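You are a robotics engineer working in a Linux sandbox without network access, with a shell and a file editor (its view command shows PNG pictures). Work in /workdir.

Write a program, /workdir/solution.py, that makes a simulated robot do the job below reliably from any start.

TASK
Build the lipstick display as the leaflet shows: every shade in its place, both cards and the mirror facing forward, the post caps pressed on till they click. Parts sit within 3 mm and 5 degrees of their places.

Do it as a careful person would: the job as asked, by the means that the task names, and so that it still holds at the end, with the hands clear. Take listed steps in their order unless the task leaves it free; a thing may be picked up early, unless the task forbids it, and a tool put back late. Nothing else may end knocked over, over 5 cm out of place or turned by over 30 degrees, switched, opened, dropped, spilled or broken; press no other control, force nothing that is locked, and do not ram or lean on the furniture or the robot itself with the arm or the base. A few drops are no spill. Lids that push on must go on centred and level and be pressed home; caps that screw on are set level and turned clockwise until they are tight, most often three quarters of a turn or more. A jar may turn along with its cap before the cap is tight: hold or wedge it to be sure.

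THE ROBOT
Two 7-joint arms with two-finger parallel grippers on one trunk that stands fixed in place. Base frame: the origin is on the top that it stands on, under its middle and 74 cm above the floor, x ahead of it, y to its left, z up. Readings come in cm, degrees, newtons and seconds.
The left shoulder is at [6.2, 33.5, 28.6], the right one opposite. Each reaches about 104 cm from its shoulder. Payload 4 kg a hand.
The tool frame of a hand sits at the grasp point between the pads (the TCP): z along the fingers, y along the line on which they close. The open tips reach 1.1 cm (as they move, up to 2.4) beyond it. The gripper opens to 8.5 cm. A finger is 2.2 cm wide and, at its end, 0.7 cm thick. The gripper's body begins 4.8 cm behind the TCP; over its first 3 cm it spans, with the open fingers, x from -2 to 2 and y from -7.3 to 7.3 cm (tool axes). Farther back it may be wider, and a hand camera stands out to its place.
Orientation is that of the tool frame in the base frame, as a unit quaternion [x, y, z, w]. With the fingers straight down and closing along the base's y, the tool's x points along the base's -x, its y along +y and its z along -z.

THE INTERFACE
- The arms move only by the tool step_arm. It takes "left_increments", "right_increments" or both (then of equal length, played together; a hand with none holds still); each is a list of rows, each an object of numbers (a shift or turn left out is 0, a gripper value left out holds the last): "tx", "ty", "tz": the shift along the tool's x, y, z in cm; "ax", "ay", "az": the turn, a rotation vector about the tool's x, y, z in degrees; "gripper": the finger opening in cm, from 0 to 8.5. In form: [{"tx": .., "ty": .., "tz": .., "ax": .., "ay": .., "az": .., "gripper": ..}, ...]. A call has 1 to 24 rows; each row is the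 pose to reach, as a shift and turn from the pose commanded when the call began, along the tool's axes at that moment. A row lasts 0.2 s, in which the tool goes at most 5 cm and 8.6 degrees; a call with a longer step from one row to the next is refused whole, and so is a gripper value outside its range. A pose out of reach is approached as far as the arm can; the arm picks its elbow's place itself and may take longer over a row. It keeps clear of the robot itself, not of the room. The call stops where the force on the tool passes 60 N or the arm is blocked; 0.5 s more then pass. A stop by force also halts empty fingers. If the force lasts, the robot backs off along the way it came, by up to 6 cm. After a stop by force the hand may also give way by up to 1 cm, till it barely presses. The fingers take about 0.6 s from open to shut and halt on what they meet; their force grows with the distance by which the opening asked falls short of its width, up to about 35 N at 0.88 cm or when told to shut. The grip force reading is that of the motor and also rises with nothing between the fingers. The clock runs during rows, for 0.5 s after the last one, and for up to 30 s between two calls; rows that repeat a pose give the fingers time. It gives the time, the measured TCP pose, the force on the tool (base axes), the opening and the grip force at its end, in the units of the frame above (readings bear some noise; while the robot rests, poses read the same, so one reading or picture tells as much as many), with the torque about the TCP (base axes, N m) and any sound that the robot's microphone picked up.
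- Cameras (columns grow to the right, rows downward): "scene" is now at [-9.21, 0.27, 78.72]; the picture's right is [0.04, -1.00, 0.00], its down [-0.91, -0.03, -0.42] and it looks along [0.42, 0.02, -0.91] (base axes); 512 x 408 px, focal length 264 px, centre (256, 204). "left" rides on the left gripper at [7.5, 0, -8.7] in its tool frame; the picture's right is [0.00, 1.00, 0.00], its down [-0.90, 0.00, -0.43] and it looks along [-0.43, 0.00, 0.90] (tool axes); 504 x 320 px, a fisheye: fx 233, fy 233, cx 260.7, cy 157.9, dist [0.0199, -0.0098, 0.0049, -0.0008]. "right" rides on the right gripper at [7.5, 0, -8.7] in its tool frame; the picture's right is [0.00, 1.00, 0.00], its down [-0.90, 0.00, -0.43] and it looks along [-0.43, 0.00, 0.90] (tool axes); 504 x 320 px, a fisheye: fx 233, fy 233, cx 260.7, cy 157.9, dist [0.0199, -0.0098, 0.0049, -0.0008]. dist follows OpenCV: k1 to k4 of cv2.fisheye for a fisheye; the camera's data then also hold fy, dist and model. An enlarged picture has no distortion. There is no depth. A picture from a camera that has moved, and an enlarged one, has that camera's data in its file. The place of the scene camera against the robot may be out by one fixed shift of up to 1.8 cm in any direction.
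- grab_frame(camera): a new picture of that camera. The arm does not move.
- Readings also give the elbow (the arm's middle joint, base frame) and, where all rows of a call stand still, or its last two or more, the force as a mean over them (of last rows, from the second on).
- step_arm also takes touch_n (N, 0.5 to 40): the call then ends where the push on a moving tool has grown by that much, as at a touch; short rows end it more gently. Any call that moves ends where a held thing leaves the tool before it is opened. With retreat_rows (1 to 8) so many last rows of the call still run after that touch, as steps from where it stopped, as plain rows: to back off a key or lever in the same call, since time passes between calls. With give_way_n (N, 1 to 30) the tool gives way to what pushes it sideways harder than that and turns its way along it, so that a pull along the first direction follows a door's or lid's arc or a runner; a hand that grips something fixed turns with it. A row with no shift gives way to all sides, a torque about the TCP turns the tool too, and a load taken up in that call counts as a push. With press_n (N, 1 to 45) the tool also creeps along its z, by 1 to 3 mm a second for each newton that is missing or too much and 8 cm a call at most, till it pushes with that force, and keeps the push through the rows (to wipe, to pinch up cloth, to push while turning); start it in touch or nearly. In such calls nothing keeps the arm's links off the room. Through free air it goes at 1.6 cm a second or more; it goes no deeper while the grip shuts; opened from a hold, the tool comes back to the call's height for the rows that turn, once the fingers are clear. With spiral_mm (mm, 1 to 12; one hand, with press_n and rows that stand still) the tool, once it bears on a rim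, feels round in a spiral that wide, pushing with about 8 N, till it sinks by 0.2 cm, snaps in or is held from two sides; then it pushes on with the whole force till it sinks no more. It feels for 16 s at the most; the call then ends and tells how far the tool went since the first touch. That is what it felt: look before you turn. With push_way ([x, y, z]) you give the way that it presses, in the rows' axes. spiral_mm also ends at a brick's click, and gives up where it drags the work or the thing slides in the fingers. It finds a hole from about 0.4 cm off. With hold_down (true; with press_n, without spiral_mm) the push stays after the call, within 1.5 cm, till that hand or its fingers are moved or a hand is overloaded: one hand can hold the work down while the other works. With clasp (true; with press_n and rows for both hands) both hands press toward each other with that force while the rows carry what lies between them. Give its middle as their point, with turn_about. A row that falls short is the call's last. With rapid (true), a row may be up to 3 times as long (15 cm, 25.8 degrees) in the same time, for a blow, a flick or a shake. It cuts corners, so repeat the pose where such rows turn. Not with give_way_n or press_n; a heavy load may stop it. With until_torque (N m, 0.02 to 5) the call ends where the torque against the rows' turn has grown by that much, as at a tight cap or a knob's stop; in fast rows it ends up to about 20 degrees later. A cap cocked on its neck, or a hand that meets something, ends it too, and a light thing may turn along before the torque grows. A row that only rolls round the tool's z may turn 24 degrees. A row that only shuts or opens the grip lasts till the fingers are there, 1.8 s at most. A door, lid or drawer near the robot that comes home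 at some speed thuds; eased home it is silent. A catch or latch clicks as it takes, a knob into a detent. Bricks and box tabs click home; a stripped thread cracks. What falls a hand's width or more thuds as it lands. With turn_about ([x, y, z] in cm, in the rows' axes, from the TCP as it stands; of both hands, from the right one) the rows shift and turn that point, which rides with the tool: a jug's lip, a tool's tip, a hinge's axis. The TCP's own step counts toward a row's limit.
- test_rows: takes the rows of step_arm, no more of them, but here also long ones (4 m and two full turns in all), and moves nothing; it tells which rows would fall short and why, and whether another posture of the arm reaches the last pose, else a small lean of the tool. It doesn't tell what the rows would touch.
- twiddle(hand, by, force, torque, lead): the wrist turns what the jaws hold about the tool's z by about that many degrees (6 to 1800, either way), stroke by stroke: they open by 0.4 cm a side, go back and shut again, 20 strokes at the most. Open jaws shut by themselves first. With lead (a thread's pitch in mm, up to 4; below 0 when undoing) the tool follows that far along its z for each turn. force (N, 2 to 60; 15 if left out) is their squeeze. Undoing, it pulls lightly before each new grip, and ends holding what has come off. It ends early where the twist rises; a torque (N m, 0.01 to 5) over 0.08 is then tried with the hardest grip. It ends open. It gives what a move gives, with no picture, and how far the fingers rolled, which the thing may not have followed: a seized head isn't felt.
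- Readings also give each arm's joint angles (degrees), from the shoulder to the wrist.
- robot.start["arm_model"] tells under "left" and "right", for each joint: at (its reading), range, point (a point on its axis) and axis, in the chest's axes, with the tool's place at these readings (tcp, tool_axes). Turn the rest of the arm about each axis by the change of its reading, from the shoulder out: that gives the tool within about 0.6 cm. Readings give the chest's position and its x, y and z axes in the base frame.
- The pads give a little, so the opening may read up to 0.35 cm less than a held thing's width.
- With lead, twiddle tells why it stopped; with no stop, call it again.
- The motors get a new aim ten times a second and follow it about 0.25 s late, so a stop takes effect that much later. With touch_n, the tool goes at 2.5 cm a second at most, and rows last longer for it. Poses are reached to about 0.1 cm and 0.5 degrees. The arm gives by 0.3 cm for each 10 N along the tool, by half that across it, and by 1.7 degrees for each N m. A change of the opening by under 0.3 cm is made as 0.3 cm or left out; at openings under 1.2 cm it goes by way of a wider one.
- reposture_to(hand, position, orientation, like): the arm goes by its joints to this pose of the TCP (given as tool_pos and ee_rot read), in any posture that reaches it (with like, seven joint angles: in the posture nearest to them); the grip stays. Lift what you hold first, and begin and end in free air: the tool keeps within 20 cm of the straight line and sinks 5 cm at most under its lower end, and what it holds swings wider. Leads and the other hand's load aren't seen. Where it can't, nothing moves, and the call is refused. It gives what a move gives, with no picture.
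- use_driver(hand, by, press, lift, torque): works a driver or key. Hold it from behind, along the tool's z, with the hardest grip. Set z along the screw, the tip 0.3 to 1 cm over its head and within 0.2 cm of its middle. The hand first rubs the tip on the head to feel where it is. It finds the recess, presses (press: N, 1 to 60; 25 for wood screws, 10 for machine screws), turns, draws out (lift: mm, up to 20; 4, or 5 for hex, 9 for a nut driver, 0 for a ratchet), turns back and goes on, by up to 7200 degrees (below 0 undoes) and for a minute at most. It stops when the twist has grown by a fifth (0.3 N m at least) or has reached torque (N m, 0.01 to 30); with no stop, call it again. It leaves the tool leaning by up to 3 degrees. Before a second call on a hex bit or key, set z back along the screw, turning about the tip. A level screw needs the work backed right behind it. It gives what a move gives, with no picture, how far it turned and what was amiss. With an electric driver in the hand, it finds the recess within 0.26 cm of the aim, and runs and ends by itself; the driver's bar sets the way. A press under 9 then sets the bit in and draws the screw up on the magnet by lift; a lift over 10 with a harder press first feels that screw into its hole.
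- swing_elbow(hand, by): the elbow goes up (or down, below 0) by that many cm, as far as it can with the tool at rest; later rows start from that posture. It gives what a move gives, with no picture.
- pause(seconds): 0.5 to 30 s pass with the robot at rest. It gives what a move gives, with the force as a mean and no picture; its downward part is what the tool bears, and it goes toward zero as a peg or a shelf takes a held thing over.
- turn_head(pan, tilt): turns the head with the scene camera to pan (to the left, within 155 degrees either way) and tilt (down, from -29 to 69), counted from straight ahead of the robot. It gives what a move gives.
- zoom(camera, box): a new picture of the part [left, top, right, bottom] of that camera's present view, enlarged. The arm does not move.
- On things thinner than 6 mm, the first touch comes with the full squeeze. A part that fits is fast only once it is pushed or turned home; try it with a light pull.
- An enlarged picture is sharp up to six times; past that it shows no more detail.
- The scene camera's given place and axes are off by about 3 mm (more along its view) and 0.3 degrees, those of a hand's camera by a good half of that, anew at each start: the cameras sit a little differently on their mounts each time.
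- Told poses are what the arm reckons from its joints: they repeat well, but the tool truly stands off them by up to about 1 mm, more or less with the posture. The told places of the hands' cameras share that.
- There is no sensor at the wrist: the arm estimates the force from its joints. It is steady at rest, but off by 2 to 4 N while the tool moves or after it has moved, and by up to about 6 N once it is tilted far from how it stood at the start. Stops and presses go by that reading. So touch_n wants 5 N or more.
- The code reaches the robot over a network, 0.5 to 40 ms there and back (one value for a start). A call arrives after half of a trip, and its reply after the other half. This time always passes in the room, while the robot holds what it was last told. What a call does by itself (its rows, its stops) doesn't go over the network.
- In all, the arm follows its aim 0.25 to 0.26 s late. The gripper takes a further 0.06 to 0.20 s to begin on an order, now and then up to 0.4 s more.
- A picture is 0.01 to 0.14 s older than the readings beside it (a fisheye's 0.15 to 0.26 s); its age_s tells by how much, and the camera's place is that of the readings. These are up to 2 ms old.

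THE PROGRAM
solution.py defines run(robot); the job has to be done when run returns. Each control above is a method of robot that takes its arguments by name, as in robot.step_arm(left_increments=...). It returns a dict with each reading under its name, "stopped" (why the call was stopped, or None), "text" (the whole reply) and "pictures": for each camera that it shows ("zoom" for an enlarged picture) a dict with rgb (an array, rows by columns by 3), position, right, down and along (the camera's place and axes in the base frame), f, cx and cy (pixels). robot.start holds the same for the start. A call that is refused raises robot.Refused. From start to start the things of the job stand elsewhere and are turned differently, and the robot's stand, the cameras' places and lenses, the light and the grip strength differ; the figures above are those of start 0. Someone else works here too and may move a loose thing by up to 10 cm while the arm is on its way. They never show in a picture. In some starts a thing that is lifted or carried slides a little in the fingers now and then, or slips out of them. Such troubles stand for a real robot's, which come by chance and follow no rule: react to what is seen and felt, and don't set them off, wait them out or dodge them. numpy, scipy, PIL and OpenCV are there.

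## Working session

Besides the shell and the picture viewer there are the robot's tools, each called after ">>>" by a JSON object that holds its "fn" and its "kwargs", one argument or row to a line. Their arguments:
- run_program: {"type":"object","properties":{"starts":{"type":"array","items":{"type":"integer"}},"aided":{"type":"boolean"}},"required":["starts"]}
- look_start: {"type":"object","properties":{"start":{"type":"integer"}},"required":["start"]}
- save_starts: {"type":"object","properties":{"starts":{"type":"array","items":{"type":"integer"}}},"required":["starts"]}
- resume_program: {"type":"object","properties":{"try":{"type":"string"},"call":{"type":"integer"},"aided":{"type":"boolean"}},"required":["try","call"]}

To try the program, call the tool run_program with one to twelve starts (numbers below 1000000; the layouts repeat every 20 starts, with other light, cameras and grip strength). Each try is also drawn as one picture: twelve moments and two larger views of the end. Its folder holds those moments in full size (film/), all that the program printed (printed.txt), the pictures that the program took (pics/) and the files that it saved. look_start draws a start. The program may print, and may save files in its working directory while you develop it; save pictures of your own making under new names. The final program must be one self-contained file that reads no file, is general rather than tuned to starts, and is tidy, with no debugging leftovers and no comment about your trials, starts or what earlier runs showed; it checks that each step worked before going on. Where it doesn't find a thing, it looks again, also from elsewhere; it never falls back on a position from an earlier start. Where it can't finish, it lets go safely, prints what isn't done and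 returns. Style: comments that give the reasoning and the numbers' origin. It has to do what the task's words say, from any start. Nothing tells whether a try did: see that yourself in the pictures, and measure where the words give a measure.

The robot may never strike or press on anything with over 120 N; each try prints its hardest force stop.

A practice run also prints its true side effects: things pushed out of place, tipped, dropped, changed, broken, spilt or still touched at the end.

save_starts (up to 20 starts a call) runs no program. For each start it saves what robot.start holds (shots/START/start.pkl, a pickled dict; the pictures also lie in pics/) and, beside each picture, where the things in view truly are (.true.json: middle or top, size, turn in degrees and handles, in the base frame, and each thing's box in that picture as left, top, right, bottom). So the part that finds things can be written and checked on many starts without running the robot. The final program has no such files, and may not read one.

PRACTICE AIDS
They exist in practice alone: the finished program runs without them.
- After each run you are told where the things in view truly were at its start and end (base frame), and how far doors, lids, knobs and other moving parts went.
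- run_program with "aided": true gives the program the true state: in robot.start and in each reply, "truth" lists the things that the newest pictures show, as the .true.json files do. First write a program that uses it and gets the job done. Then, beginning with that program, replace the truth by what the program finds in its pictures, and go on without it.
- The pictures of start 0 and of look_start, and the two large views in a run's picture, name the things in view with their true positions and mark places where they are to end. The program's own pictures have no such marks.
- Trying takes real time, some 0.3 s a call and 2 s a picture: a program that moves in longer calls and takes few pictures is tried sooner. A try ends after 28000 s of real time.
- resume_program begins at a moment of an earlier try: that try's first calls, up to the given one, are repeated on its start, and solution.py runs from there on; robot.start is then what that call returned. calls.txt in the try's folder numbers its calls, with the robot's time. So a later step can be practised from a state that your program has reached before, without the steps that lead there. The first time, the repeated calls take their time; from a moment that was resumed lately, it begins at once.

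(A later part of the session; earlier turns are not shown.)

```bash
cd /workdir && ls src dev tmp | head -150 && md5sum solution.py && wc -l src/*.py && diff -r tmp/src_v16 src | head -400
```

```text
dev:
all.sh
alln.sh
bad1.py
bad2.py
bad5.py
base.py
brief.sh
bundle.py
cal1.py
card1.py
cfg.py
col1.py
col2.py
collect.py
d2.sh
det1.py
det2.py
det3.py
dry.py
dry2.py
dry3.py
dry4.py
dry5.py
dry6.py
dryn.py
e1.py
e2.py
e_tmp.py
ed.py
ends.py
exp_card.py
exp_card2.py
exp_drop.py
exp_drop2.py
exp_post.py
exp_slip.py
fk.py
force_drag.py
from.py
gaps.py
idc.py
idt.py
idv.py
inject.py
inject_card.py
inject_survey.py
last.sh
leaf1.py
lost.py
ly1.py
ly2.py
ly3.py
ly4.py
ly5.py
ly6.py
ly7.py
m1.py
m2.py
m3.py
m4.py
m75.py
m75a.py
m75b.py
m75c.py
m75d.py
margins.py
meas1.py
meas2.py
meas3.py
measure_run.py
mir.py
mk.sh
mont.py
n4.py
nov1.py
nov2.py
nov3.py
only.py
r80.py
r80b.py
r80c.py
r80d.py
r80e.py
r80f.py
r80g.py
rec.py
reg2.py
replay.py
resume.py
sc1.py
sheet.py
slips.py
spy.py
st.py
sum.py
sv.py
sweeps.py
t1.py
t10.py
t11.py
t2.py
t3.py
t4.py
t5.py
t6.py
t7.py
t8.py
t9.py
t_plan.py
tools.py
v1.py
vf.py

src:
a_head.py
b_view.py
c_arm.py
d_shapes.py
e_parts.py
f_fit.py
g_search.py
h_plan.py
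i_scene.py
j_handler.py
k_job.py

tmp:
L
a.png
a2.png
a3.png
all.py
all0.txt
b.png
bad3_gloss.pkl
bad3_post.pkl
bad5_0.pkl
bad5_10.pkl
bad_1_0.pkl
bad_1_1.pkl
bad_1_10.pkl
bad_1_11.pkl
bad_1_12.pkl
bad_1_13.pkl
bad_1_15.pkl
bad_1_16.pkl
bad_1_17.pkl
bad_1_18.pkl
bad_1_2.pkl
2de198e16200bb46c8afc70e4336cc5b  solution.py
   112 src/a_head.py
    82 src/b_view.py
   198 src/c_arm.py
   114 src/d_shapes.py
   331 src/e_parts.py
   107 src/f_fit.py
   159 src/g_search.py
   158 src/h_plan.py
   378 src/i_scene.py
   402 src/j_handler.py
   137 src/k_job.py
  2178 total
diff -r tmp/src_v16/c_arm.py src/c_arm.py
35c35
<         self.obstacles = []             # solids so tall that the forearm may meet them
---
>         self.obstacles = []             # solids so tall that upper arm or forearm may meet them
153,154c153,155
<         axis = wrist_of(hand) - np.outer(np.linspace(0, FOREARM, 8), forearm)
<         if any(solid.gaps(axis).min() < 7 for solid in self.obstacles):     # the forearm's radius is 4.5 cm
---
>         elbow, shares = to_wrist - FOREARM * forearm, np.arange(1, 9)[:, None] / 8
>         links = self.shoulder + np.vstack([shares * elbow, elbow + shares * FOREARM * forearm])
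>         if any(solid.gaps(links).min() < 7 for solid in self.obstacles):    # the links' radius is about 4.5 cm
diff -r tmp/src_v16/d_shapes.py src/d_shapes.py
99c99,102
<         return carry(self.frame, grid * self.half)
---
>         points, centre = grid * self.half, (self.half[2] - self.bevel) * UP
>         if self.shape == "drum" and self.bevel:
>             points = np.where(points[:, 2:] > centre[2], centre + self.bevel * unit(points - centre), points)
>         return carry(self.frame, points)
diff -r tmp/src_v16/e_parts.py src/e_parts.py
89a90
>     nooks: list = ()            # where else to look for it there: so far across the pads and so far down
113a115,119
>     @cached_property
>     def spine(self):
>         """Which of its axes is the longest, or the one that it is round about."""
>         return np.argmax(self.size) if self.period else 2
> 
121a128,130
>     def grasps_at(self, frame):
>         return self.low_grasps if lies(frame) else self.grasps
> 
133c142
<                 for frame in frames for yaw in (yaws if self.period or abs(frame[2, 2]) < 0.5 else [0])]
---
>                 for frame in frames for yaw in (yaws if self.period or abs(frame[2, 2]) < 0.99 else [0])]
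202c211,212
<     """A dome over a short drum; only the drum gives the pads a hold."""
---
>     """A dome over a short drum; only the drum gives the pads a hold. The dome has facets on which it can rest. Once it
>     slides, the squeeze may drive it across the pads as far as one of their corners."""
208,209c218,220
<     return Thing("post cap", solids, top, standing, period=0, slack=(1.0, 0), sides=((90, 0), (142, 0), (180, 0)),
<                  tells=tells, low_grasps=low_grasps(2.4, [0], [0.7]) + end_grasps(2.4, [0], CAP_TOP))
---
>     return Thing("post cap", solids, top, standing, period=0, slack=(1.0, 0), nooks=[(1.15, 0.6), (-1.15, 0.6)],
>                  sides=[(tilt, 0) for tilt in (90, 107, 142, 180)], tells=tells,
>                  low_grasps=low_grasps(2.4, [0], [0.7]) + end_grasps(2.4, [0], CAP_TOP))
312a324,326
> MAST = Solid("drum", shift(-7.5, 0, 41.5) @ turn(y=-13.4), np.array([2.5, 2.5, 33]))
> 
> 
317,318c331
<     pole = Solid("drum", shift(-7.5, 0, 41.5) @ turn(y=-13.4), np.array([2.5, 2.5, 33]))
<     return Thing("robot", columns + [drum(11, 0, 4.5), box(19, 6, 0, 11, x=-2), pole], pose=np.eye(4))
---
>     return Thing("robot", columns + [drum(11, 0, 4.5), box(19, 6, 0, 11, x=-2), MAST], pose=np.eye(4))
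diff -r tmp/src_v16/h_plan.py src/h_plan.py
85c85
<     for grasp, arm in itertools.product(thing.low_grasps if lies(start) else thing.grasps, arms):
---
>     for grasp, arm in itertools.product(thing.grasps_at(start), arms):
diff -r tmp/src_v16/i_scene.py src/i_scene.py
40a41
>     shrunk: float = 0.0     # how far the fingers have closed since, because it has shifted
112c113
<         if (hold := self.hold) and hold.arm.width < hold.width - 0.15:
---
>         if (hold := self.hold) and hold.arm.width < hold.width - hold.shrunk - 0.15:
115c116
<                 hold.width = hold.arm.width
---
>                 hold.shrunk = hold.width - hold.arm.width
179c180
<             arm.obstacles = placed(self.leaflet.solids, self.leaflet.pose)
---
>             arm.obstacles = [MAST, *placed(self.leaflet.solids, self.leaflet.pose)]
245c246
<         way = guess[:3, np.argmax(thing.size)]
---
>         way = guess[:3, thing.spine]
270a272
> ASLANT = 12         # a card in a slot leans by 4 degrees at most, and pictures add as much; beyond this it has fallen
275c277
<     way = stance[:3, np.argmax(thing.size)]
---
>     way = stance[:3, thing.spine]
304c306,307
<         two of them; a card more likely tips over than spins round, so in doubt its ends stay where they were."""
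---
>         two of them; a card more likely tips over than spins round, so in doubt its ends stay where they were. It stands
>         straight only where it has dropped into a slot, and so never on its head."""
308c311,312
<         return twins[np.argmax(np.multiply([self.agreement(thing, twin, views) for twin in twins], (1.1, 1.08, 1, 1)))]
---
>         scores = [self.agreement(thing, twin, views) if tilt_of(twin) < 180 - ASLANT else -1 for twin in twins]
>         return twins[np.argmax(np.multiply(scores, (1.1, 1.08, 1, 1)))]
diff -r tmp/src_v16/j_handler.py src/j_handler.py
82,83c82,83
<         for drop in (0, 2)[:1 + (hold.overlap > 2.5)] if slide else ():
<             slid, _ = fit(solids, shift(z=-drop) @ pads, [view], (0, 0, slide, 0, swing, 0), screens)
---
>         for across, drop in [(0, 0), *hold.thing.nooks] + [(0, 2)] * int(hold.overlap > 2.5) if slide else ():
>             slid, _ = fit(solids, pads @ shift(across, 0, -drop), [view], (0, 0, slide, 0, swing, 0), screens)
206c206
<                 and clearance(thing.solids, shift(z=1) @ frame, cloud, 3.1) > 3     # room for the open fingers
---
>                 and clearance(thing.solids, shift(z=1) @ frame, cloud, room + 0.1) > room
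208a209
>         room = 6 if thing in self.caps else 3       # for the open fingers; a cap that is let go askew rolls some 3 cm
229c230
<         straight down."""
---
>         straight down. A cap is safer on a free spot."""
233,234c234,235
<         spots = (poses[0] for poses in self.free_spots(thing, [stance]))
<         for place in itertools.chain([home], itertools.islice(spots, 20)):
---
>         spots = itertools.islice((poses[0] for poses in self.free_spots(thing, [stance])), 20)
>         for place in itertools.chain(spots, [home]) if thing in self.caps else itertools.chain([home], spots):
329c330
<                        for grasp in thing.low_grasps for spin in thing.spins()[::2] for arm in self.arms)
---
>                        for grasp in thing.grasps_at(there) for spin in thing.spins()[::2] for arm in self.arms)
380c381
<         if thing.flat and tilt_of(thing.pose) > 12:
---
>         if thing.flat and tilt_of(thing.pose) > ASLANT:
393c394
<             elif thing.fallen:
---
>             elif thing.fallen or thing in self.caps:        # any other standing part would topple
```

```bash
cd /workdir && cat src/j_handler.py
```

```text
# ---------------------------------------------------------------------------------------------------------------------
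# Taking and placing
# ---------------------------------------------------------------------------------------------------------------------

# The holes leave 0.06 cm a side, about what a picture tells. A foot that lands on the rim is lifted and tried again at
# these offsets along and across the camera's view; along it, a picture tells least.
HOPS = sorted(itertools.product((0, 0.1, -0.1, 0.2, -0.2, 0.3, -0.3), (0, 0.07, -0.07, 0.14, -0.14)),
              key=lambda hop: norm(np.multiply(hop, (0.7, 1))))[:21]
HOVER = 3.5         # the height over its place at which a thing arrives; it may have slid down by up to 2.5 cm


def hovers(thing, hand, opening):
    """The heights over a grasp at which the hand looks at a thing: over all parts, just over this one, round it."""
    tips = lowest(finger_solids(opening), hand)
    over_all, over_it = OVER_PARTS + 0.5 - tips, carry(thing.pose, thing.corners)[:, 2].max() + 1.5 - tips
    return [over_all, over_it, 0] if over_all > over_it + 2.5 else [max(over_all, over_it), 0]


class Handler(Finder):
    def choose(self, thing, places):
        """A plan whose ways are free and that the robot itself finds within reach, or None. Tight ways come last."""
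        cloud = self.cloud(thing)
        for rooms, barred in self.barred.items():
            for _ in range(12):
                if (plan := plan_move(self.arms, thing, thing.pose, places, cloud, barred)) is None:
                    break
                pick, put = thing.pose @ plan.spin @ plan.grasp.hand, plan.place @ plan.grasp.hand
                solids, load = hand_solids(plan.opening), placed(thing.solids, inverse(plan.grasp.hand))
                if self.can_go(plan.arm, [pick, put], solids, cloud, rooms, load):
                    return plan
                barred.append((plan.arm, put if self.can_go(plan.arm, [pick], solids, cloud, rooms) else pick))
        return None

    def look_again(self, arm, thing, reach, twist):
        """Checks that a thing rests where it is thought to, and notes just where."""
        arm.rest()
        view = self.look_at(arm, thing, thing.pose, 1.0)
        found, quality = self.settle(thing, thing.pose, [view], reach, twist)
        if quality < SEEN:
            raise Lost(f"the {thing.name} is not at the place where it should be", thing.pose)
        thing.pose = found
        return view

    def take(self, thing, plan):
        """Comes down on a thing in stages with a look at each, since it may be moved while the arm is on its way."""
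        arm, grasp = plan.arm, plan.spin @ plan.grasp.hand
        rises = hovers(thing, thing.pose @ grasp, plan.opening)
        self.travel(arm, shift(z=rises[0]) @ thing.pose @ grasp, plan.opening)
        for last, rise in zip([None] + rises, rises):
            if last:
                self.move(arm, [shift(z=last) @ thing.pose @ grasp])
                self.move(arm, [shift(z=rise) @ thing.pose @ grasp], step=0.5, touch_n=8)
            reach = 0.3 if last or thing not in self.loose else 0.7
            twist = 1 if thing not in self.loose else 3 if last or thing.period != 90 else 10
            self.look_again(arm, thing, reach, twist)
        self.move(arm, [thing.pose @ grasp])
        arm.squeeze(0)
        arm.rest()
        width, view = arm.width, self.look_at(arm, thing, thing.pose)
        found, quality = self.settle(thing, thing.pose, [view], 0.15, 0)
        if abs(width - plan.grasp.width) > 0.2 or quality < SEEN:
            arm.squeeze(plan.opening)
            raise Lost(f"the fingers closed to {width:.1f} cm, not on the {thing.name}", thing.pose)
        self.hold = Hold(arm, thing, inverse(view.hand) @ found @ plan.spin, width, [found @ plan.spin])
        thing.pose = None
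        self.move(arm, [shift(z=3) @ arm.pose], step=0.6)

    def regard(self):
        """Looks how the held thing sits now, since it can slide down between the pads and swing about them. Tells
        whether it is seen there; a card, edge-on, counts as seen."""
        hold = self.hold
        self.check_hold()
        view, screens = self.look_at(hold.arm, hold.thing, hold.pose), self.screens()
        pads = level(view.hand @ shift(z=finger_reach(hold.width) - 0.9)) @ turn(z=yaw_of(view.hand))
        sits = inverse(pads) @ hold.pose
        solids = placed(hold.thing.solids, sits)
        slide, swing = hold.thing.slack
        reach = (0, 0.1, slide / 12, 0.3, swing / 10, 0.2)
        found, quality = fit(solids, pads, [view], reach, screens)
        for across, drop in [(0, 0), *hold.thing.nooks] + [(0, 2)] * int(hold.overlap > 2.5) if slide else ():
            slid, _ = fit(solids, pads @ shift(across, 0, -drop), [view], (0, 0, slide, 0, swing, 0), screens)
            slid, better = fit(solids, slid, [view], reach, screens)
            if better > quality + 0.02 + 0.08 * drop:       # in doubt it has not moved
                found, quality = slid, better
        if quality > SEEN:
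            hold.grip = inverse(view.hand) @ found @ sits
        return quality > SEEN or hold.thing.flat

    def sight(self, place, depth, holders):
        """The place as this hand's camera sees it from here; each posture has its own error of up to 1 mm."""
        if not holders:
            return place
        hold, frame = self.hold, level(place)
        foot = hold.thing.corners[:, :2].max(0)
        view = hold.arm.look(carry(place, lattice(*np.outer(foot + 4, (1, -1)), [depth])))
        solids = [solid for holder in holders for solid in placed(holder.solids, inverse(frame) @ holder.pose)]
        found, quality = fit(solids, frame, [view], (0.2, 0.2, 0, 0, 0, 0.2 * (foot.max() > 5)),
                             self.screens(*holders) + placed(hold.thing.solids, hold.pose))
        return found @ inverse(frame) @ place if quality > 0.5 else place

    def overhang(self):
        """How far along itself the held card's end is off. That end is the first step in colour along the top edge: it
        measures 4 or more in the smooth picture, and shade on the card stays under 1.3. NaN if it is not seen."""
        hold, steps = self.hold, np.arange(-1.5, 1.5, 0.02)
        view = self.look_at(hold.arm, hold.thing, hold.pose, 1.5)
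        side, (_, end, top) = np.sign(carry(inverse(hold.pose), view.eye)[1]), hold.thing.corners.max(0)
        pixels = view.pixels(carry(hold.pose, lattice([0], side * (end + steps), [top])))
        colours = sample(view.smooth, pixels[None])[0]
        slope = norm(colours[4:] - colours[:-4])
        first = np.argmax(slope > 2)
        return side * steps[first + np.argmax(slope[first:first + 8]) + 2] if slope[first] > 2 else np.nan

    def level_out(self, rim, narrow):
        """Sets a card down beside its slot: that swings it level between the pads and tells its height. On the narrow
        tops of the posts one end may find no hold, which shows as a touch that comes late or not at all."""
        hold, arm, beside = self.hold, self.hold.arm, rim @ shift(x=-0.62)      # midway from groove to post's face
        for height in (HOVER, 1, 1, 1):
            self.move(arm, [hold.hand_at(shift(z=height) @ beside)])
            # It takes up to 8 N at a card's end to swing it; under twice that force the arm gives by 0.5 cm.
            touched = arm.touch(hold.hand_at(shift(z=-1.4 if narrow else -2) @ beside), 0.15, 16)
            arm.rest()
            self.check_hold()
            late = rim[2, 3] - hold.pose[2, 3]
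            if not touched or narrow and late > 0.17:
                break
            hold.grip = inverse(arm.pose) @ shift(z=late) @ hold.pose
            hold.grip = hold.grip @ shift(y=np.nan_to_num(self.overhang()))
            self.move(arm, [shift(z=1) @ arm.pose], step=0.5)
            if narrow and hold.overlap < 1.2:       # held by so little, it would swing in the grooves
                break
            if abs(late) < 0.15:        # a card that has not slid touches within 0.06 cm
                return
        raise Trouble(f"the {hold.thing.name} hangs askew")

    def sink(self, aim, depth):
        """Lowers the held thing from just over the rim till it touches; tells whether that is on the floor."""
        hold, arm, narrow = self.hold, self.hold.arm, depth == GROOVE
        foot = hold.thing.corners[hold.thing.corners[:, 2] < 1]
        entered = depth - (1.5 if narrow else 0.6)
        for height, step, touch in ((entered, 0.1, TOUCH), (-0.6, 0.2, TOUCH), (-0.6, 0.1, 2 * TOUCH)):
            if arm.touch(hold.hand_at(shift(z=height) @ aim), step, touch) or height < 0 or arm.reply["stopped"]:
                arm.rest()
                self.regard()
                gap = carry(hold.pose, foot)[:, 2].max() - aim[2, 3]
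                if gap < 0.45 or gap > depth - 0.3:     # on the floor or on the rim; in between, it merely rubs
                    return gap < 0.45
            if narrow and not abs(self.overhang()) < 0.1:       # it may swing under less force than can be felt
                raise Trouble(f"the {hold.thing.name} has caught with one end")
        return False

    def lower(self, place, depth, holders=()):
        """Brings the held thing down into a hole of this depth; returns where it then stands."""
        hold, arm = self.hold, self.hold.arm
        hold.rests += [place, shift(z=depth) @ place]
        self.travel(arm, hold.hand_at(shift(z=depth + HOVER) @ place))
        self.regard()
        for hop in [(0, 0)] + HOPS:
            if hold.thing.flat:
                self.level_out(shift(z=depth) @ self.sight(place, depth, holders), depth == GROOVE)
            self.move(arm, [hold.hand_at(shift(z=depth + 1) @ place)])
            arm.rest()
            if not self.regard():
                raise Trouble(f"the {hold.thing.name} is not seen between the fingers")
            seen = self.sight(place, depth, holders)
            aim = shift(*carry(turn(z=yaw_of(arm.pose)), (*hop, 0))) @ seen
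            for height in (0.7, 0.4):       # the second move makes up for what the first has missed
                self.move(arm, [hold.hand_at(shift(z=depth + height) @ aim)])
            if self.sink(aim, depth):
                return seen
            self.move(arm, [shift(z=max(place[2, 3] + depth + 2.5 - hold.pose[2, 3], 0.5)) @ arm.pose], step=0.6)
        raise Trouble(f"the {hold.thing.name} does not go in")

    def let_go(self, place, away=(0, 0, 1)):
        """Opens the fingers, draws back and checks that the thing rests at its place."""
        (arm, thing, width), self.hold = (self.hold.arm, self.hold.thing, self.hold.width), None
        thing.pose = place
        arm.squeeze(float(np.clip(width + LET_GO, NARROW, WIDE)))
        if thing is self.mirror and width > 1.2:        # held by its stem, it has its disc right over the fingers
            self.move(arm, [arm.pose @ shift(z=-1.5)], step=0.5)
        self.move(arm, [shift(*np.multiply(away, 7)) @ arm.pose], step=1.0)
        if thing.flat:      # edge-on, a card shows neither its height nor its slope
            self.go_to_any([shift(*step) @ arm.pose for step in lattice((-7, -9), [0], (1, 4, 7))], round(arm.width, 1))
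        return self.look_again(self.working, thing, *(0.7, 4) if lies(place) else (0.25, 1))

    def touch_down(self, place):
        """Lowers the held thing till it touches a flat top."""
        hold, arm = self.hold, self.hold.arm
        hold.rests.append(place)
        self.travel(arm, hold.hand_at(shift(z=HOVER) @ place))
        self.regard()
        self.move(arm, [hold.hand_at(shift(z=1) @ place)])
        if not arm.touch(hold.hand_at(shift(z=-1.5) @ place)):
            self.check_hold()
            raise Trouble(f"the {hold.thing.name} does not touch down")
        return place

    def free_spots(self, thing, stances):
        """Spot by spot, the poses in which the thing has room on the bare table. Spots on the way from the thing to
        where both arms work best come first."""
        def roomy(frame):
            cells = ((carry(frame, thing.skin)[:, :2] - TABLE_LOW) / Chart.CELL).astype(int)
            return all(cv2.pointPolygonTest(self.table, (x, y), True) > 2 for x, y, _ in carry(frame, thing.corners)) \
                and self.bare[tuple(cells.T)].mean() > 0.6 \
                and clearance(thing.solids, shift(z=1) @ frame, cloud, room + 0.1) > room

        cloud, here = self.cloud(thing), (self.hold or thing).pose[:2, 3]
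        room = 6 if thing in self.caps else 3       # for the open fingers; a cap that is let go askew rolls some 3 cm
        spots = lattice(range(12, 60, 5), range(-55, 60, 5), [0])[:, :2]
        for x, y in spots[np.argsort(norm(spots - (24, 0)) + 0.7 * norm(spots - here))]:
            if poses := list(filter(roomy, (shift(x, y) @ stance for stance in stances))):
                yield poses

    def stop_over(self, thing, stances, onward):
        """Sets a thing on a free spot in one of the stances, from where it can be brought on to one of the places
        that onward tells for that pose. Tells whether there was such a spot."""
        cloud = self.cloud(thing)
        for poses in itertools.islice(self.free_spots(thing, stances), 30):
            while plan := self.choose(thing, poses):
                if plan_move(self.arms, thing, plan.place, onward(plan.place), cloud, self.barred[ROOMY]):
                    self.take(thing, plan)
                    self.let_go(self.touch_down(plan.place))
                    return True
                poses = [frame for frame in poses if frame is not plan.place]
        return False

    def put_back(self, thing):
        """Frees the hand: the held thing goes back to where it was taken from, or else onto a free spot, or else
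        straight down. A cap is safer on a free spot."""
        home, arm = self.hold.rests[0], self.hold.arm
        in_rack = thing in self.racked and abs(home[2, 3] - RACK_FLOOR) < 0.2 and not lies(home)
        stance = shift(*-carry(home, thing.middle)[:2], -carry(home, thing.skin)[:, 2].min()) @ home
        spots = itertools.islice((poses[0] for poses in self.free_spots(thing, [stance])), 20)
        for place in itertools.chain(spots, [home]) if thing in self.caps else itertools.chain([home], spots):
            try:
                if in_rack and place is home:
                    return self.let_go(self.lower(home, RACK_TOP - RACK_FLOOR))
                return self.let_go(self.touch_down(place))
            except Trouble:
                if not self.hold:
                    raise
        arm.touch(shift(z=-arm.pose[2, 3]) @ arm.pose, 0.3)
        self.let_go(self.hold.pose)


# ---------------------------------------------------------------------------------------------------------------------
# Getting at a thing that has fallen
# ---------------------------------------------------------------------------------------------------------------------

SCOOP_OPENING = 4.0     # just enough for the upper finger to clear a card while the lower one goes under its edge


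def fingertips_on(spots, heading):
    """Poses that put the lowest part of the fingertips on one of the spots, square to a heading; the upright first."""
    tips = lattice((-1.1, 1.1), np.multiply((-1, 1), NARROW / 2 + 0.7), [finger_reach(NARROW)])
    leans = (0, 0), (20, 0), (-20, 0), (0, 20), (0, -20), (40, 0), (-40, 0)
    for (pitch, roll), yaw in itertools.product(leans, QUARTERS):
        hand = fingers_down(heading + yaw, pitch) @ turn(x=roll)
        corners = carry(hand, tips)
        toe = corners[corners[:, 2] < corners[:, 2].min() + 0.05].mean(0)
        yield from (shift(*spot - toe) @ hand for spot in spots)


def scoops(card, frame):
    """Ways to take a card that lies at this frame by its faces. One pad goes under its top edge and tips it up, till
    the fingers can close on it at 45 or 60 degrees. Each way is the card as it is then held, and the hand's poses."""
    def tipped(angle):
        """An edge that is pulled at slides off the slanting pad, so the card's foot is pushed along a little."""
        return shift(*angle / 70 * cross(hinge, UP)) @ level(frame) @ turn(*angle * hinge) @ pose(axes=frame[:3, :3])

    slope, hinge, height = 90 - tilt_of(frame), unit(cross(frame[:3, 2], UP)), card.size[2]
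    closing = np.degrees(np.arcsin((SCOOP_OPENING / 2 - 0.45) / height))        # so much the closing pad tips it
    for angle in np.maximum(np.subtract((45, 60), slope), 0) if slope > -10 else ():
        edges = [carry(tipped(part), height * UP) for part in np.linspace(0, max(angle - closing, 0), 3)]
        for grasp in card.low_grasps:
            hands = [shift(*edge - edges[-1]) @ tipped(angle) @ grasp.hand for edge in edges]
            yield tipped(angle), [hands[0] @ shift(z=-4), *hands]


class Fetcher(Handler):
    def easiest(self, choices, opening, cloud):
        """Of choices that end with a list of poses for the hand, those that an arm can follow, the easiest first."""
        def rate(arm, hands):
            cost = 0
            for hand in hands:
                cost += strain(arm, hand, opening, cloud) if cost < np.inf else 0
            return cost

        rated = [(rate(arm, choice[-1]), arm, choice) for choice in choices for arm in self.arms]
        return [(arm, *choice) for cost, arm, choice in sorted(rated, key=lambda item: item[0]) if cost < np.inf][:8]

    def drags(self, thing, step, floor, cloud):
        """The ways to draw a lying thing by a level step, each as the hand's poses at its start, end and middle. With
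        a floor, the fingertips press only where that bears the thing."""
        skin, axes = carry(thing.pose, thing.skin), np.argsort(-thing.size)
        above = cloud[cloud[:, 2] > (RACK_TOP if floor else skin[:, 2].min()) + 0.3]
        gaps = [clearance(thing.solids, shift(*part[:2], 0.2) @ thing.pose, above) for part in np.linspace(0, step, 7)]
        if min(gaps) <= min(gaps[0], 0.1) - 0.1:        # it would run into something
            return []
        shares = lattice((0, 0.2, -0.2), (0, 0.25, -0.25, 0.42, -0.42) if floor else [0], [0])[:, np.argsort(axes)]
        spots = carry(thing.pose, thing.middle + shares * thing.size)
        spots = [np.r_[near[:, :2].mean(0), near[:, 2].max()]
                 for near in (skin[norm((skin - spot)[:, :2]) < 0.5] for spot in spots) if len(near)]
        spots = [spot for spot in spots if not floor or floor.gaps(np.r_[(spot + step)[:2], 1]) < -0.5]
        return [[[shift(*share * step) @ hand for share in (0, 1, 0.5)]]
                for hand in fingertips_on(spots, bearing_of(thing.pose[:3, axes[0]]))]

    def drag(self, thing, steps, floor=None):
        """Presses the fingertips on a lying thing and draws it along by the first of the level steps that is free.
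        Returns only if no hand can do so."""
        cloud = self.cloud(thing)
        for step in steps:
            for arm, (hand, *_) in self.easiest(self.drags(thing, step, floor, cloud), NARROW, cloud):
                if self.can_go(arm, [shift(z=3) @ hand], hand_solids(NARROW), cloud, ROOMY + TIGHT):
                    self.travel(arm, shift(z=3) @ hand, NARROW)
                    self.look_again(arm, thing, 0.3, 2)
                    self.move(arm, [shift(z=1) @ hand])
                    if arm.touch(shift(z=-1) @ hand):
                        arm.press(TOUCH, step)
                    self.move(arm, [shift(z=3) @ arm.pose], step=0.5)
                    raise Lost(f"the {thing.name} lay out of the fingers' reach and has been drawn aside",
                               shift(*step) @ thing.pose, thing.pose)

    def draw_clear(self, thing):
        """Drags a thing that lies too close to others to where the fingers fit round it."""
        def graspable(step):
            there = shift(*step) @ thing.pose
            return any(strain(arm, there @ spin @ grasp.hand, min(grasp.width + 2, WIDE), cloud) < np.inf
                       for grasp in thing.grasps_at(there) for spin in thing.spins()[::2] for arm in self.arms)

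        cloud = self.cloud(thing)
        steps = sorted((*circle(3, 0), *circle(6, 0), *circle(10, 0)), key=lambda step: norm(step) / 4
                       - clearance(thing.solids, shift(*step[:2], 5) @ thing.pose, cloud, 6))
        self.drag(thing, filter(graspable, steps))

    def scoop(self, card, slot):
        """Takes a fallen card at its top edge, if a hand can."""
        cloud, before = self.cloud(card), card.pose
        for arm, raised, hands in self.easiest(scoops(card, before), SCOOP_OPENING, cloud):
            if self.can_go(arm, hands[:1], hand_solids(SCOOP_OPENING), cloud, ROOMY + TIGHT):
                self.travel(arm, hands[0], SCOOP_OPENING)
                self.look_again(arm, card, 0.3, 2)      # a mere check: one slanting look tells less than three did
                card.pose, card.haunts = None, (before,)
                self.move(arm, hands[1:], step=0.4, touch_n=10)
                arm.squeeze(0)
                if abs(arm.width - card.size[0]) > 0.15:
                    raise Lost(f"the fingers closed to {arm.width:.1f} cm, not on the {card.name}", before)
                self.hold = Hold(arm, card, inverse(arm.pose) @ raised, arm.width, [slot])
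                self.move(arm, [shift(z=3) @ arm.pose], step=0.6)
                return True
        return False

    def draw_to_edge(self, card):
        """Drags a card that lies on the rack till its top edge juts out over the rack's side."""
        cloud, top = self.cloud(card), placed(self.rack.solids, self.rack.pose)[0]
        middle, heading = carry(card.pose, card.middle), turn(z=yaw_of(card.pose))
        flat = heading @ turn(y=90 * np.sign(card.pose[:3, 2] @ heading[:3, 0])) @ shift(*-card.middle)
        along = carry(inverse(self.rack.pose), middle)[1]
        for side, slide in itertools.product((1, -1), (0, 2, -2, 4, -4)):
            # Its middle stays an eighth of its height within the rack's edge.
            goal = carry(self.rack.pose, (side * (top.half[0] - card.size[2] / 8), along + slide, RACK_TOP + 0.15))
            if abs(along + slide) < 9 and self.easiest(scoops(card, shift(*goal) @ flat), SCOOP_OPENING, cloud):
                self.drag(card, [(goal - middle) * (1, 1, 0)], top)

    def right_card(self, card):
        """Gets a fallen card back into its slot in the rack, or one move nearer to that. It would buckle if it were
        gripped by its edges, so it can only be taken where a finger gets under it."""
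        slot = self.rack.pose @ shift(*RACK_PLACES[self.racked.index(card)], RACK_FLOOR)
        if not self.scoop(card, slot):
            if carry(card.pose, card.corners)[:, 2].max() > RACK_TOP:
                self.draw_to_edge(card)
            raise Trouble(f"the {card.name} lies where no finger gets under it")
        if strain(self.hold.arm, self.hold.hand_at(slot), NARROW, self.cloud()) == np.inf:
            slot = slot @ turn(z=180)
        self.let_go(self.lower(slot, RACK_TOP - RACK_FLOOR, [self.rack]))

    def fetch(self, thing, place):
        """Takes a thing so that it can be brought to the place, and returns that as the grasp turns it. If no one
        grasp will do, it is first stood on a free spot; if it lies in a tight place, it is even first laid on one."""
        if thing.flat and tilt_of(thing.pose) > ASLANT:
            self.right_card(thing)
        places, upright = [place @ spin for spin in thing.spins()], [turn(z=yaw) for yaw in range(0, 360, 30)]
        flat = thing.resting([side for side in thing.sides if side[0] == 90], 30)
        stand_up = partial(self.stop_over, thing, upright, lambda _: places)
        lay_out = partial(self.stop_over, thing, flat, lambda at: [shift(*at[:2, 3]) @ stance for stance in upright])
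        # Standing it up first squares a thing and shows its sides, but the mirror's stem is rather thin to stand on.
        plan = None if thing.fallen and thing is not self.mirror else self.choose(thing, places)
        if plan is None and (thing in self.loose or thing.fallen):
            if stand_up() or thing.fallen and lay_out() and stand_up():
                if thing.marks:
                    self.identify(thing, [thing.pose], self.circle_round(thing, thing.pose[:2, 3]))
                plan = self.choose(thing, places)
            elif thing.fallen or thing in self.caps:        # any other standing part would topple
                self.draw_clear(thing)
        if plan is None:
            for barred in self.barred.values():     # the next try starts afresh, with both arms parked
                barred.clear()
            self.engage(None)
            raise Trouble(f"no arm can bring the {thing.name} to its place")
        self.take(thing, plan)
        return plan.place
```

```bash
cd /workdir && cat src/h_plan.py src/k_job.py && cat dev/dry6.py
```

```text
# ---------------------------------------------------------------------------------------------------------------------
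# Choosing arm, grasp and way
# ---------------------------------------------------------------------------------------------------------------------

LET_GO = 0.6        # the fingers open by this much more than a thing's width to let go of it
ROOMY, TIGHT = (2.0,), (1.3, 0.7)       # the room to keep round hand and load on the way
OVER_PARTS = 9.5    # whatever travels stays above this height: the tallest loose part is 7.8 cm
# The first 10 cm of the way from a hand's camera to what its fingers hold.
SIGHT_LINE = placed([box(0.2, 0.2, 0, 10)], shift(*CAMERA_MOUNT[:3, 3]) @ turn(y=-30))[0]


def cloud_of(things):
    """Points on the things' surfaces, sorted by y so that those near a place are quickly cut out."""
    points = np.vstack([carry(thing.pose, thing.skin) for thing in things if thing.pose is not None])
    return np.asfortranarray(points[np.argsort(points[:, 1])])


def lowest(solids, hand):
    rows = hand[2] @ np.array([solid.frame for solid in solids])
    return np.min(rows[:, 3] - (np.abs(rows[:, :3]) * [solid.half for solid in solids]).sum(1))


def clearance(solids, hand, cloud, enough=1.0):
    """The gap between solids that ride on the hand and the cloud's points, or enough if it is wider."""
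    if lowest(solids, hand) < 0.1:
        return -1.0
    frames = hand @ np.array([solid.frame for solid in solids])
    extents = np.einsum("nij,nj->ni", np.abs(frames[:, :3, :3]), [solid.half for solid in solids]) + enough
    lows, highs = frames[:, :3, 3] - extents, frames[:, :3, 3] + extents

    def within(points, low, high):
        x, _, z = (points := points[slice(*np.searchsorted(points[:, 1], (low[1], high[1])))]).T
        return points[(x > low[0]) & (x < high[0]) & (z > low[2]) & (z < high[2])]

    cloud = within(cloud, lows.min(0), highs.max(0))
    for solid, low, high in zip(solids, lows, highs) if len(cloud) else ():
        near = within(cloud, low, high)
        if len(near) and enough > 0:
            enough = min(enough, solid.gaps(carry(inverse(hand), near)).min())
    return enough


def strain(arm, hand, opening, cloud, limit=np.inf):
    """How awkward a pose is for an arm; infinite if over the limit. A long reach, an elbow or wrist near its end,
    little room to rise, a blocked line of sight and a narrow gap round the hand each add about 1."""
    if hand[2, 2] > -0.4:       # leaning by over 65 degrees, the wrist would come near the table
        return np.inf
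    cost = norm(hand[:2, 3] - arm.shoulder[:2]) / 50 + 2 * max(FOLDED + 2 - norm(wrist_of(hand) - arm.shoulder), 0) \
        + max(14 - arm.headroom(hand), 0) / 2
    for rise in (0, 4, 8):
        wrist_turn = arm.wrist_turn(shift(z=rise) @ hand) if cost < limit else None
        if wrist_turn is None or abs(wrist_turn) > 165:     # the last joint ends at 175 degrees
            return np.inf
        cost += (wrist_turn / 350) ** 2
    cost += 1.5 * (clearance([SIGHT_LINE], hand, cloud, 0.3) < 0.3)
    gap = 1.0
    for rise in (0, 3, 6):
        gap = clearance(hand_solids(opening), shift(z=rise) @ hand, cloud, gap)
        if gap < 0.12 or cost + 6 * (1 - gap) ** 2 > limit:
            return np.inf
    return cost + 6 * (1 - gap) ** 2


@dataclass
class Plan:
    arm: Arm
    grasp: Grasp
    spin: np.ndarray        # the thing's turn about its own axis that the grasp counts from
    opening: float
    place: np.ndarray       # where the thing, so turned, is to be let go
    cost: float


def plan_move(arms, thing, start, places, cloud, barred):
    """The least awkward way to take a thing at start and bring it to one of the places, or None. barred lists arms with
    poses that they have turned out not to reach."""
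    def rate(hand, opening, limit):
        if any(other is arm and norm((wrist_of(hand) - wrist_of(bad))[:2]) < 3 for other, bad in barred):
            return np.inf
        return strain(arm, hand, opening, cloud, limit)

    best = Plan(None, None, None, 0, None, np.inf)
    for grasp, arm in itertools.product(thing.grasps_at(start), arms):
        put, goal = best.cost - grasp.cost - 0.4, None      # no way of taking it costs less than 0.4
        for place in places if put > 0 else ():
            cost = rate(place @ grasp.hand, min(grasp.width + LET_GO, WIDE), put)
            put, goal = (cost, place) if cost < put else (put, goal)
        for (extra, toll), spin in itertools.product(((2.0, 0), (1.1, 1.0)), thing.spins() if goal is not None else ()):
            cost, opening = grasp.cost + put + toll, min(grasp.width + extra, WIDE)
            cost += rate(start @ spin @ grasp.hand, opening, best.cost - cost)
            if cost < best.cost:
                best = Plan(arm, grasp, spin, opening, goal, cost)
    return best if best.arm else None


def passable(arm, hand, solids, cloud, room):
    return lowest(solids, hand) > OVER_PARTS and arm.wrist_turn(hand) is not None \
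        and clearance(solids, hand, cloud, room + 0.1) > room


def arch(arm, start, goal, solids, cloud, room):
    """Straight up and round the shoulder to a pose over the goal, as low as leaves this room all round; or None."""
    def raised(hand, height, most=np.inf):
        return shift(z=min(max(height - hand[2, 3], 0), arm.headroom(hand), most)) @ hand

    def free(hand, room=room):
        return clearance(solids, hand, cloud, room + 0.1) > room

    for height in range(int(min(start[2, 3], goal[2, 3])), 48):
        first, last = raised(start, height), raised(goal, height)
        if any(high[2, 3] > low[2, 3] + GROOVE + 0.5 and not free(high, 0.1)
               for low, high in ((start, first), (goal, last))):
            break       # what is met past the depth of the deepest hole overhangs the way up
        if lowest(solids, last) > OVER_PARTS and free(last) and free(first):
            way = arm.swing(first, last)
            way = [raised(hand, height, 3 * min(i + 1, len(way) - 1 - i)) for i, hand in enumerate(way)]
            if all(passable(arm, hand, solids, cloud, room) for hand in way):
                return [first] + way
    return None


def sidestep(arm, hand, solids, cloud, length):
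    """For a pose that may be hemmed in: a rise over the parts and the level step that gains most room; or None."""
    if not length:
        return []
    over = shift(z=max(OVER_PARTS + 0.5 - lowest(solids, hand), 0)) @ hand
    steps = [shift(*step) @ over for step in circle(length, 0)]
    steps = [step for step in steps if all(
        arm.wrist_turn(frame) is not None and clearance(solids, frame, cloud) > 0.1
        for frame in (between(over, step, share) for share in np.linspace(0, 1, length // 2 + 1)))]
    rooms = [min(clearance(solids, shift(z=z) @ step, cloud, 8) for z in (0, 8)) for step in steps]
    return [over, steps[np.argmax(rooms)]] if steps else None


def sagged(arm, way, start, goal, solids, cloud):
    """An arch with each pose as low as leaves room all round, and with slopes of 3 cm from one pose to the next."""
    def sag(hand):
        return next(i for i in itertools.count() if not passable(arm, shift(z=-i - 1) @ hand, solids, cloud, ROOMY[0]))

    lows = np.array([hand[2, 3] - sag(hand) for hand in way])
    lows[[0, -1]] = np.maximum(lows[[0, -1]], (start[2, 3], goal[2, 3]))
    steps = np.arange(len(way))
    return [shift(z=min(np.max(lows - 3 * np.abs(steps - i)) - hand[2, 3], 0)) @ hand for i, hand in enumerate(way)]


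def ways(arm, start, goal, solids, cloud, rooms, low=False):
    """Lists of poses that lead from start to a pose over the goal, the roomiest and plainest first. A load is best
    carried low, where a fall does least harm."""
    outs, backs = (lru_cache(partial(sidestep, arm, hand, solids, cloud)) for hand in (start, goal))
    for room, out, back in itertools.product(rooms, (0, 8, 16), (0, 8, 16)):
        if outs(out) is not None and backs(back) is not None:
            ends = ([start] + outs(out))[-1], ([goal] + backs(back))[-1]
            if way := arch(arm, *ends, solids, cloud, room):
                if low:
                    yield outs(out) + sagged(arm, way, *ends, solids, cloud) + backs(back)[::-1]
                yield outs(out) + way + backs(back)[::-1]


# ---------------------------------------------------------------------------------------------------------------------
# The job
# ---------------------------------------------------------------------------------------------------------------------

ROUNDS = 8          # how often a part is tried; getting at a fallen one may take five rounds


def stands_at(frame, place):
    """The task allows 0.3 cm and 5 degrees."""
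    return norm((frame - place)[:3, 3]) < 0.3 and tilt_of(frame) < 3


class Builder(Fetcher):
    @property
    def clicks(self):
        return sum(arm.clicks for arm in self.arms)

    def insert(self, thing, place, depth, holders):
        if not stands_at(thing.pose, place):        # one that slips out over its hole may drop in
            self.let_go(self.lower(self.fetch(thing, place), depth, holders))

    def into_base(self, thing, spot, yaw=0, rim=BASE_TOP):
        self.insert(thing, self.base.pose @ shift(*spot, FLOOR) @ turn(z=yaw), rim - FLOOR, [self.base])

    def into_riser(self, thing, hole):
        self.insert(thing, self.riser.pose @ shift(*hole, RISER_TOP - HOLE), HOLE, [self.riser])

    def slide_header(self, thing):
        left, right = (post.pose[:3, 3] for post in self.posts)
        middle = shift(*(left + right) / 2) @ turn(z=bearing_of(left - right) - 90)
        self.insert(thing, middle @ shift(z=POST_TOP - GROOVE), GROOVE, self.posts)

    def cap_post(self, thing, holder, clicks):
        """Sets a cap on its peg and presses it with the shut fingertips till there are more clicks than before."""
        self.insert(thing, holder.pose @ shift(z=POST_TOP), PEG, [holder])
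        over = level(thing.pose) @ shift(z=CAP_TOP + finger_reach(0) + 3)
        if not self.go_to_any([over @ fingers_down(yaw) for yaw in range(0, 360, 30)], 0.0):
            raise Trouble("no hand gets over the post cap")
        arm = self.working
        top = shift(z=-3) @ arm.pose
        self.move(arm, [shift(z=0.6) @ top])
        arm.touch(shift(z=-0.5) @ top)
        for force in (15, 25, 35, 45):      # push fits take up to 45 N
            if self.clicks == clicks:
                arm.press(force)
        self.move(arm, [shift(z=5) @ top], step=1.0)
        if self.clicks == clicks:
            raise Lost("the post cap did not click", thing.pose)

    def set_riser(self, thing):
        """The header card leaves no room for an upright hand over the riser's recess. So the riser goes in leaning
        forward, as deep as the recess takes it that way, and slides home when it is let go."""
        home = self.base.pose @ shift(*RISER_PLACE, FLOOR)
        if stands_at(thing.pose, home):
            return
        entry = self.base.pose @ shift(*RISER_PLACE, BASE_TOP) @ shift(x=-2.05) @ turn(y=-8.6) @ shift(2, 0, -0.85)
        place = self.fetch(thing, entry)
        hold, arm = self.hold, self.hold.arm
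        hold.rests += [home, place]
        self.travel(arm, hold.hand_at(shift(-0.5, 0, 2) @ place))
        self.regard()
        place = self.sight(place, 1, [self.base])
        self.move(arm, [hold.hand_at(shift(z=1.2) @ place)])
        arm.touch(hold.hand_at(place))
        view = self.let_go(home, (-0.2, 0, 1.2))
        found, _ = best_of(fit(thing.solids, frame, [view], (0.2, 0.1, 0.5, 2, 4, 0.3), self.screens(thing))
                           for frame in (thing.pose, entry))
        if not stands_at(found, home):
            thing.pose = found
            raise Trouble("the gloss riser has not slid home")

    def steps(self):
        """The leaflet's seven steps. Each gives its parts, each with how it goes in, and the parts that it rests on."""
        yield {post: partial(self.into_base, spot=spot, yaw=yaw, rim=SOCKET_TOP)
               for post, spot, yaw in zip(self.posts, SOCKETS, (0, 180))}, []
        yield {self.header: self.slide_header}, self.posts
        for cap, post in zip(self.caps, self.posts):
            yield {cap: partial(self.cap_post, holder=post, clicks=self.clicks)}, [self.header]
        yield {self.riser: self.set_riser}, []
        yield {gloss: partial(self.into_riser, hole=hole)
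               for gloss, hole in zip(self.glosses, RISER_HOLES)}, [self.riser]
        for parts in (zip((self.mirror, self.strip, self.pot), (MIRROR_PLACE, STRIP_PLACE, POT_PLACE)),
                      zip(self.lipsticks, RINGS)):
            yield {thing: partial(self.into_base, spot=spot) for thing, spot in parts}, []

    def works(self, task, thing):
        """Runs a task on a part. If it goes wrong, that is told and the hand rises clear."""
        try:
            task(thing)
            return True
        except Trouble as trouble:
            print(f"Trouble: {trouble}.")
            if isinstance(trouble, Lost):
                thing.pose, thing.haunts = None, trouble.haunts
            if (arm := self.working) and arm.pose[2, 3] < 2 * OVER_PARTS:
                arm.follow([shift(z=np.clip(arm.headroom(arm.pose), 0, 5)) @ arm.pose], step=1.0)
            return False

    def attempt(self, thing, action):
        """Tries to put in one part. After a failure the hand is freed, and lost parts are looked for at once, lest the
        hand knock them over."""
        known = [other for other in self.loose if other is not thing and other.pose is not None]
        if thing.pose is not None and self.works(action, thing):
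            self.done.add(thing)
        if self.hold:
            self.works(self.put_back, thing)
        for other in [thing] + known:
            if other.pose is None:
                self.works(self.find, other)

    def build(self):
        """Works through the steps; within one, a part that fails waits till the others are out of its way. What is
        still left at the end is tried again, as the table is clear by then."""
        try:
            self.survey()
        except Trouble as trouble:      # nothing can be done without it, so it gets a second try
            print(f"Trouble: {trouble}.")
            self.survey()
        for parts, supports in itertools.chain(self.steps(), self.steps()):
            barred = {thing: {ROOMY: [], TIGHT: []} for thing in parts}
            for _, thing in itertools.product(range(ROUNDS), parts):
                if thing not in self.done and self.done.issuperset(supports):
                    self.barred = barred[thing]
                    self.attempt(thing, parts[thing])
        self.engage(None)


def run(robot):
    builder = Builder(robot)
    try:
        builder.build()
    except Trouble as trouble:
        print(f"Trouble: {trouble}.")
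    missing = [thing.name for thing in builder.racked + builder.loose if thing not in builder.done]
    print(f"Not done: {', '.join(missing)}." if missing else "The display is built.")
# fallen caps, many of them hugging something:  python dry6.py seed count layouts...
from dry import *
seed,count=int(sys.argv[1]),int(sys.argv[2])
def before_caps(n):
    b=setup(n,0); B=b.base.pose
    for p,s,y in zip(b.posts,SOCKETS,(0,180)): p.pose=B@shift(*s,FLOOR)@turn(z=y)
    b.header.pose=B@shift(6.2,0,FLOOR+POST_TOP-GROOVE); b.done|={*b.posts,b.header}
    return b
def trial(b,k,P):
    c=b.caps[k]; c.pose=P; msgs=[]; G['print']=msgs.append; b.takes=0; b.line=''
    if k: b.caps[0].pose=b.posts[0].pose@shift(z=POST_TOP); b.done.add(b.caps[0])
    def find(t): t.pose=t.haunts[0]
    b.find=find; b.barred={ROOMY:[],TIGHT:[]}; t0=time.time()
    for r in range(ROUNDS):
        if c not in b.done and sum('no arm' in m for m in msgs)<2: b.attempt(c,partial(b.cap_post,holder=b.posts[k],clicks=b.clicks))
    return f"{'ok  ' if c in b.done else 'FAIL'} tilt {tilt_of(P):3.0f} at {carry(P,c.middle)[:2].round(0)} takes {b.takes} drags {sum('drawn' in m for m in msgs)} {b.line} {set(m for m in msgs if 'drawn' not in m) or ''} {time.time()-t0:.0f}s"
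if __name__=='__main__':
  for n in map(int,sys.argv[3:]):
    rng=np.random.default_rng(100*seed+n)
    for i in range(count):
        b=before_caps(n); k=rng.integers(2); c=b.caps[k]; cloud=b.cloud(c); scr=[s for s in b.screens(c) if s.half.all()]; hug=rng.random()<.6
        for _ in range(30000):
            at=c.pose[:2,3]+(b.posts[k].pose-c.pose)[:2,3]*rng.uniform(0,1)+rng.normal(0,6,2)
            st=c.resting([[(0,0),*c.sides][rng.choice(5,p=(.15,.2,.35,.2,.1))]],7); P=shift(*at)@st[rng.integers(len(st))]
            if not(-5<at[0]<62 and abs(at[1])<62): continue
            g=min(s.gaps(carry(P,c.skin)).min() for s in scr)
            if g>0 and (g<.15 or not hug): break
        print(n,i,'hug' if hug else '   ',trial(b,k,P),flush=True)
        pickle.dump((n,k,P),open(f'{ROOT}/tmp/cap_{seed}_{n}_{i}.pkl','wb'))
```

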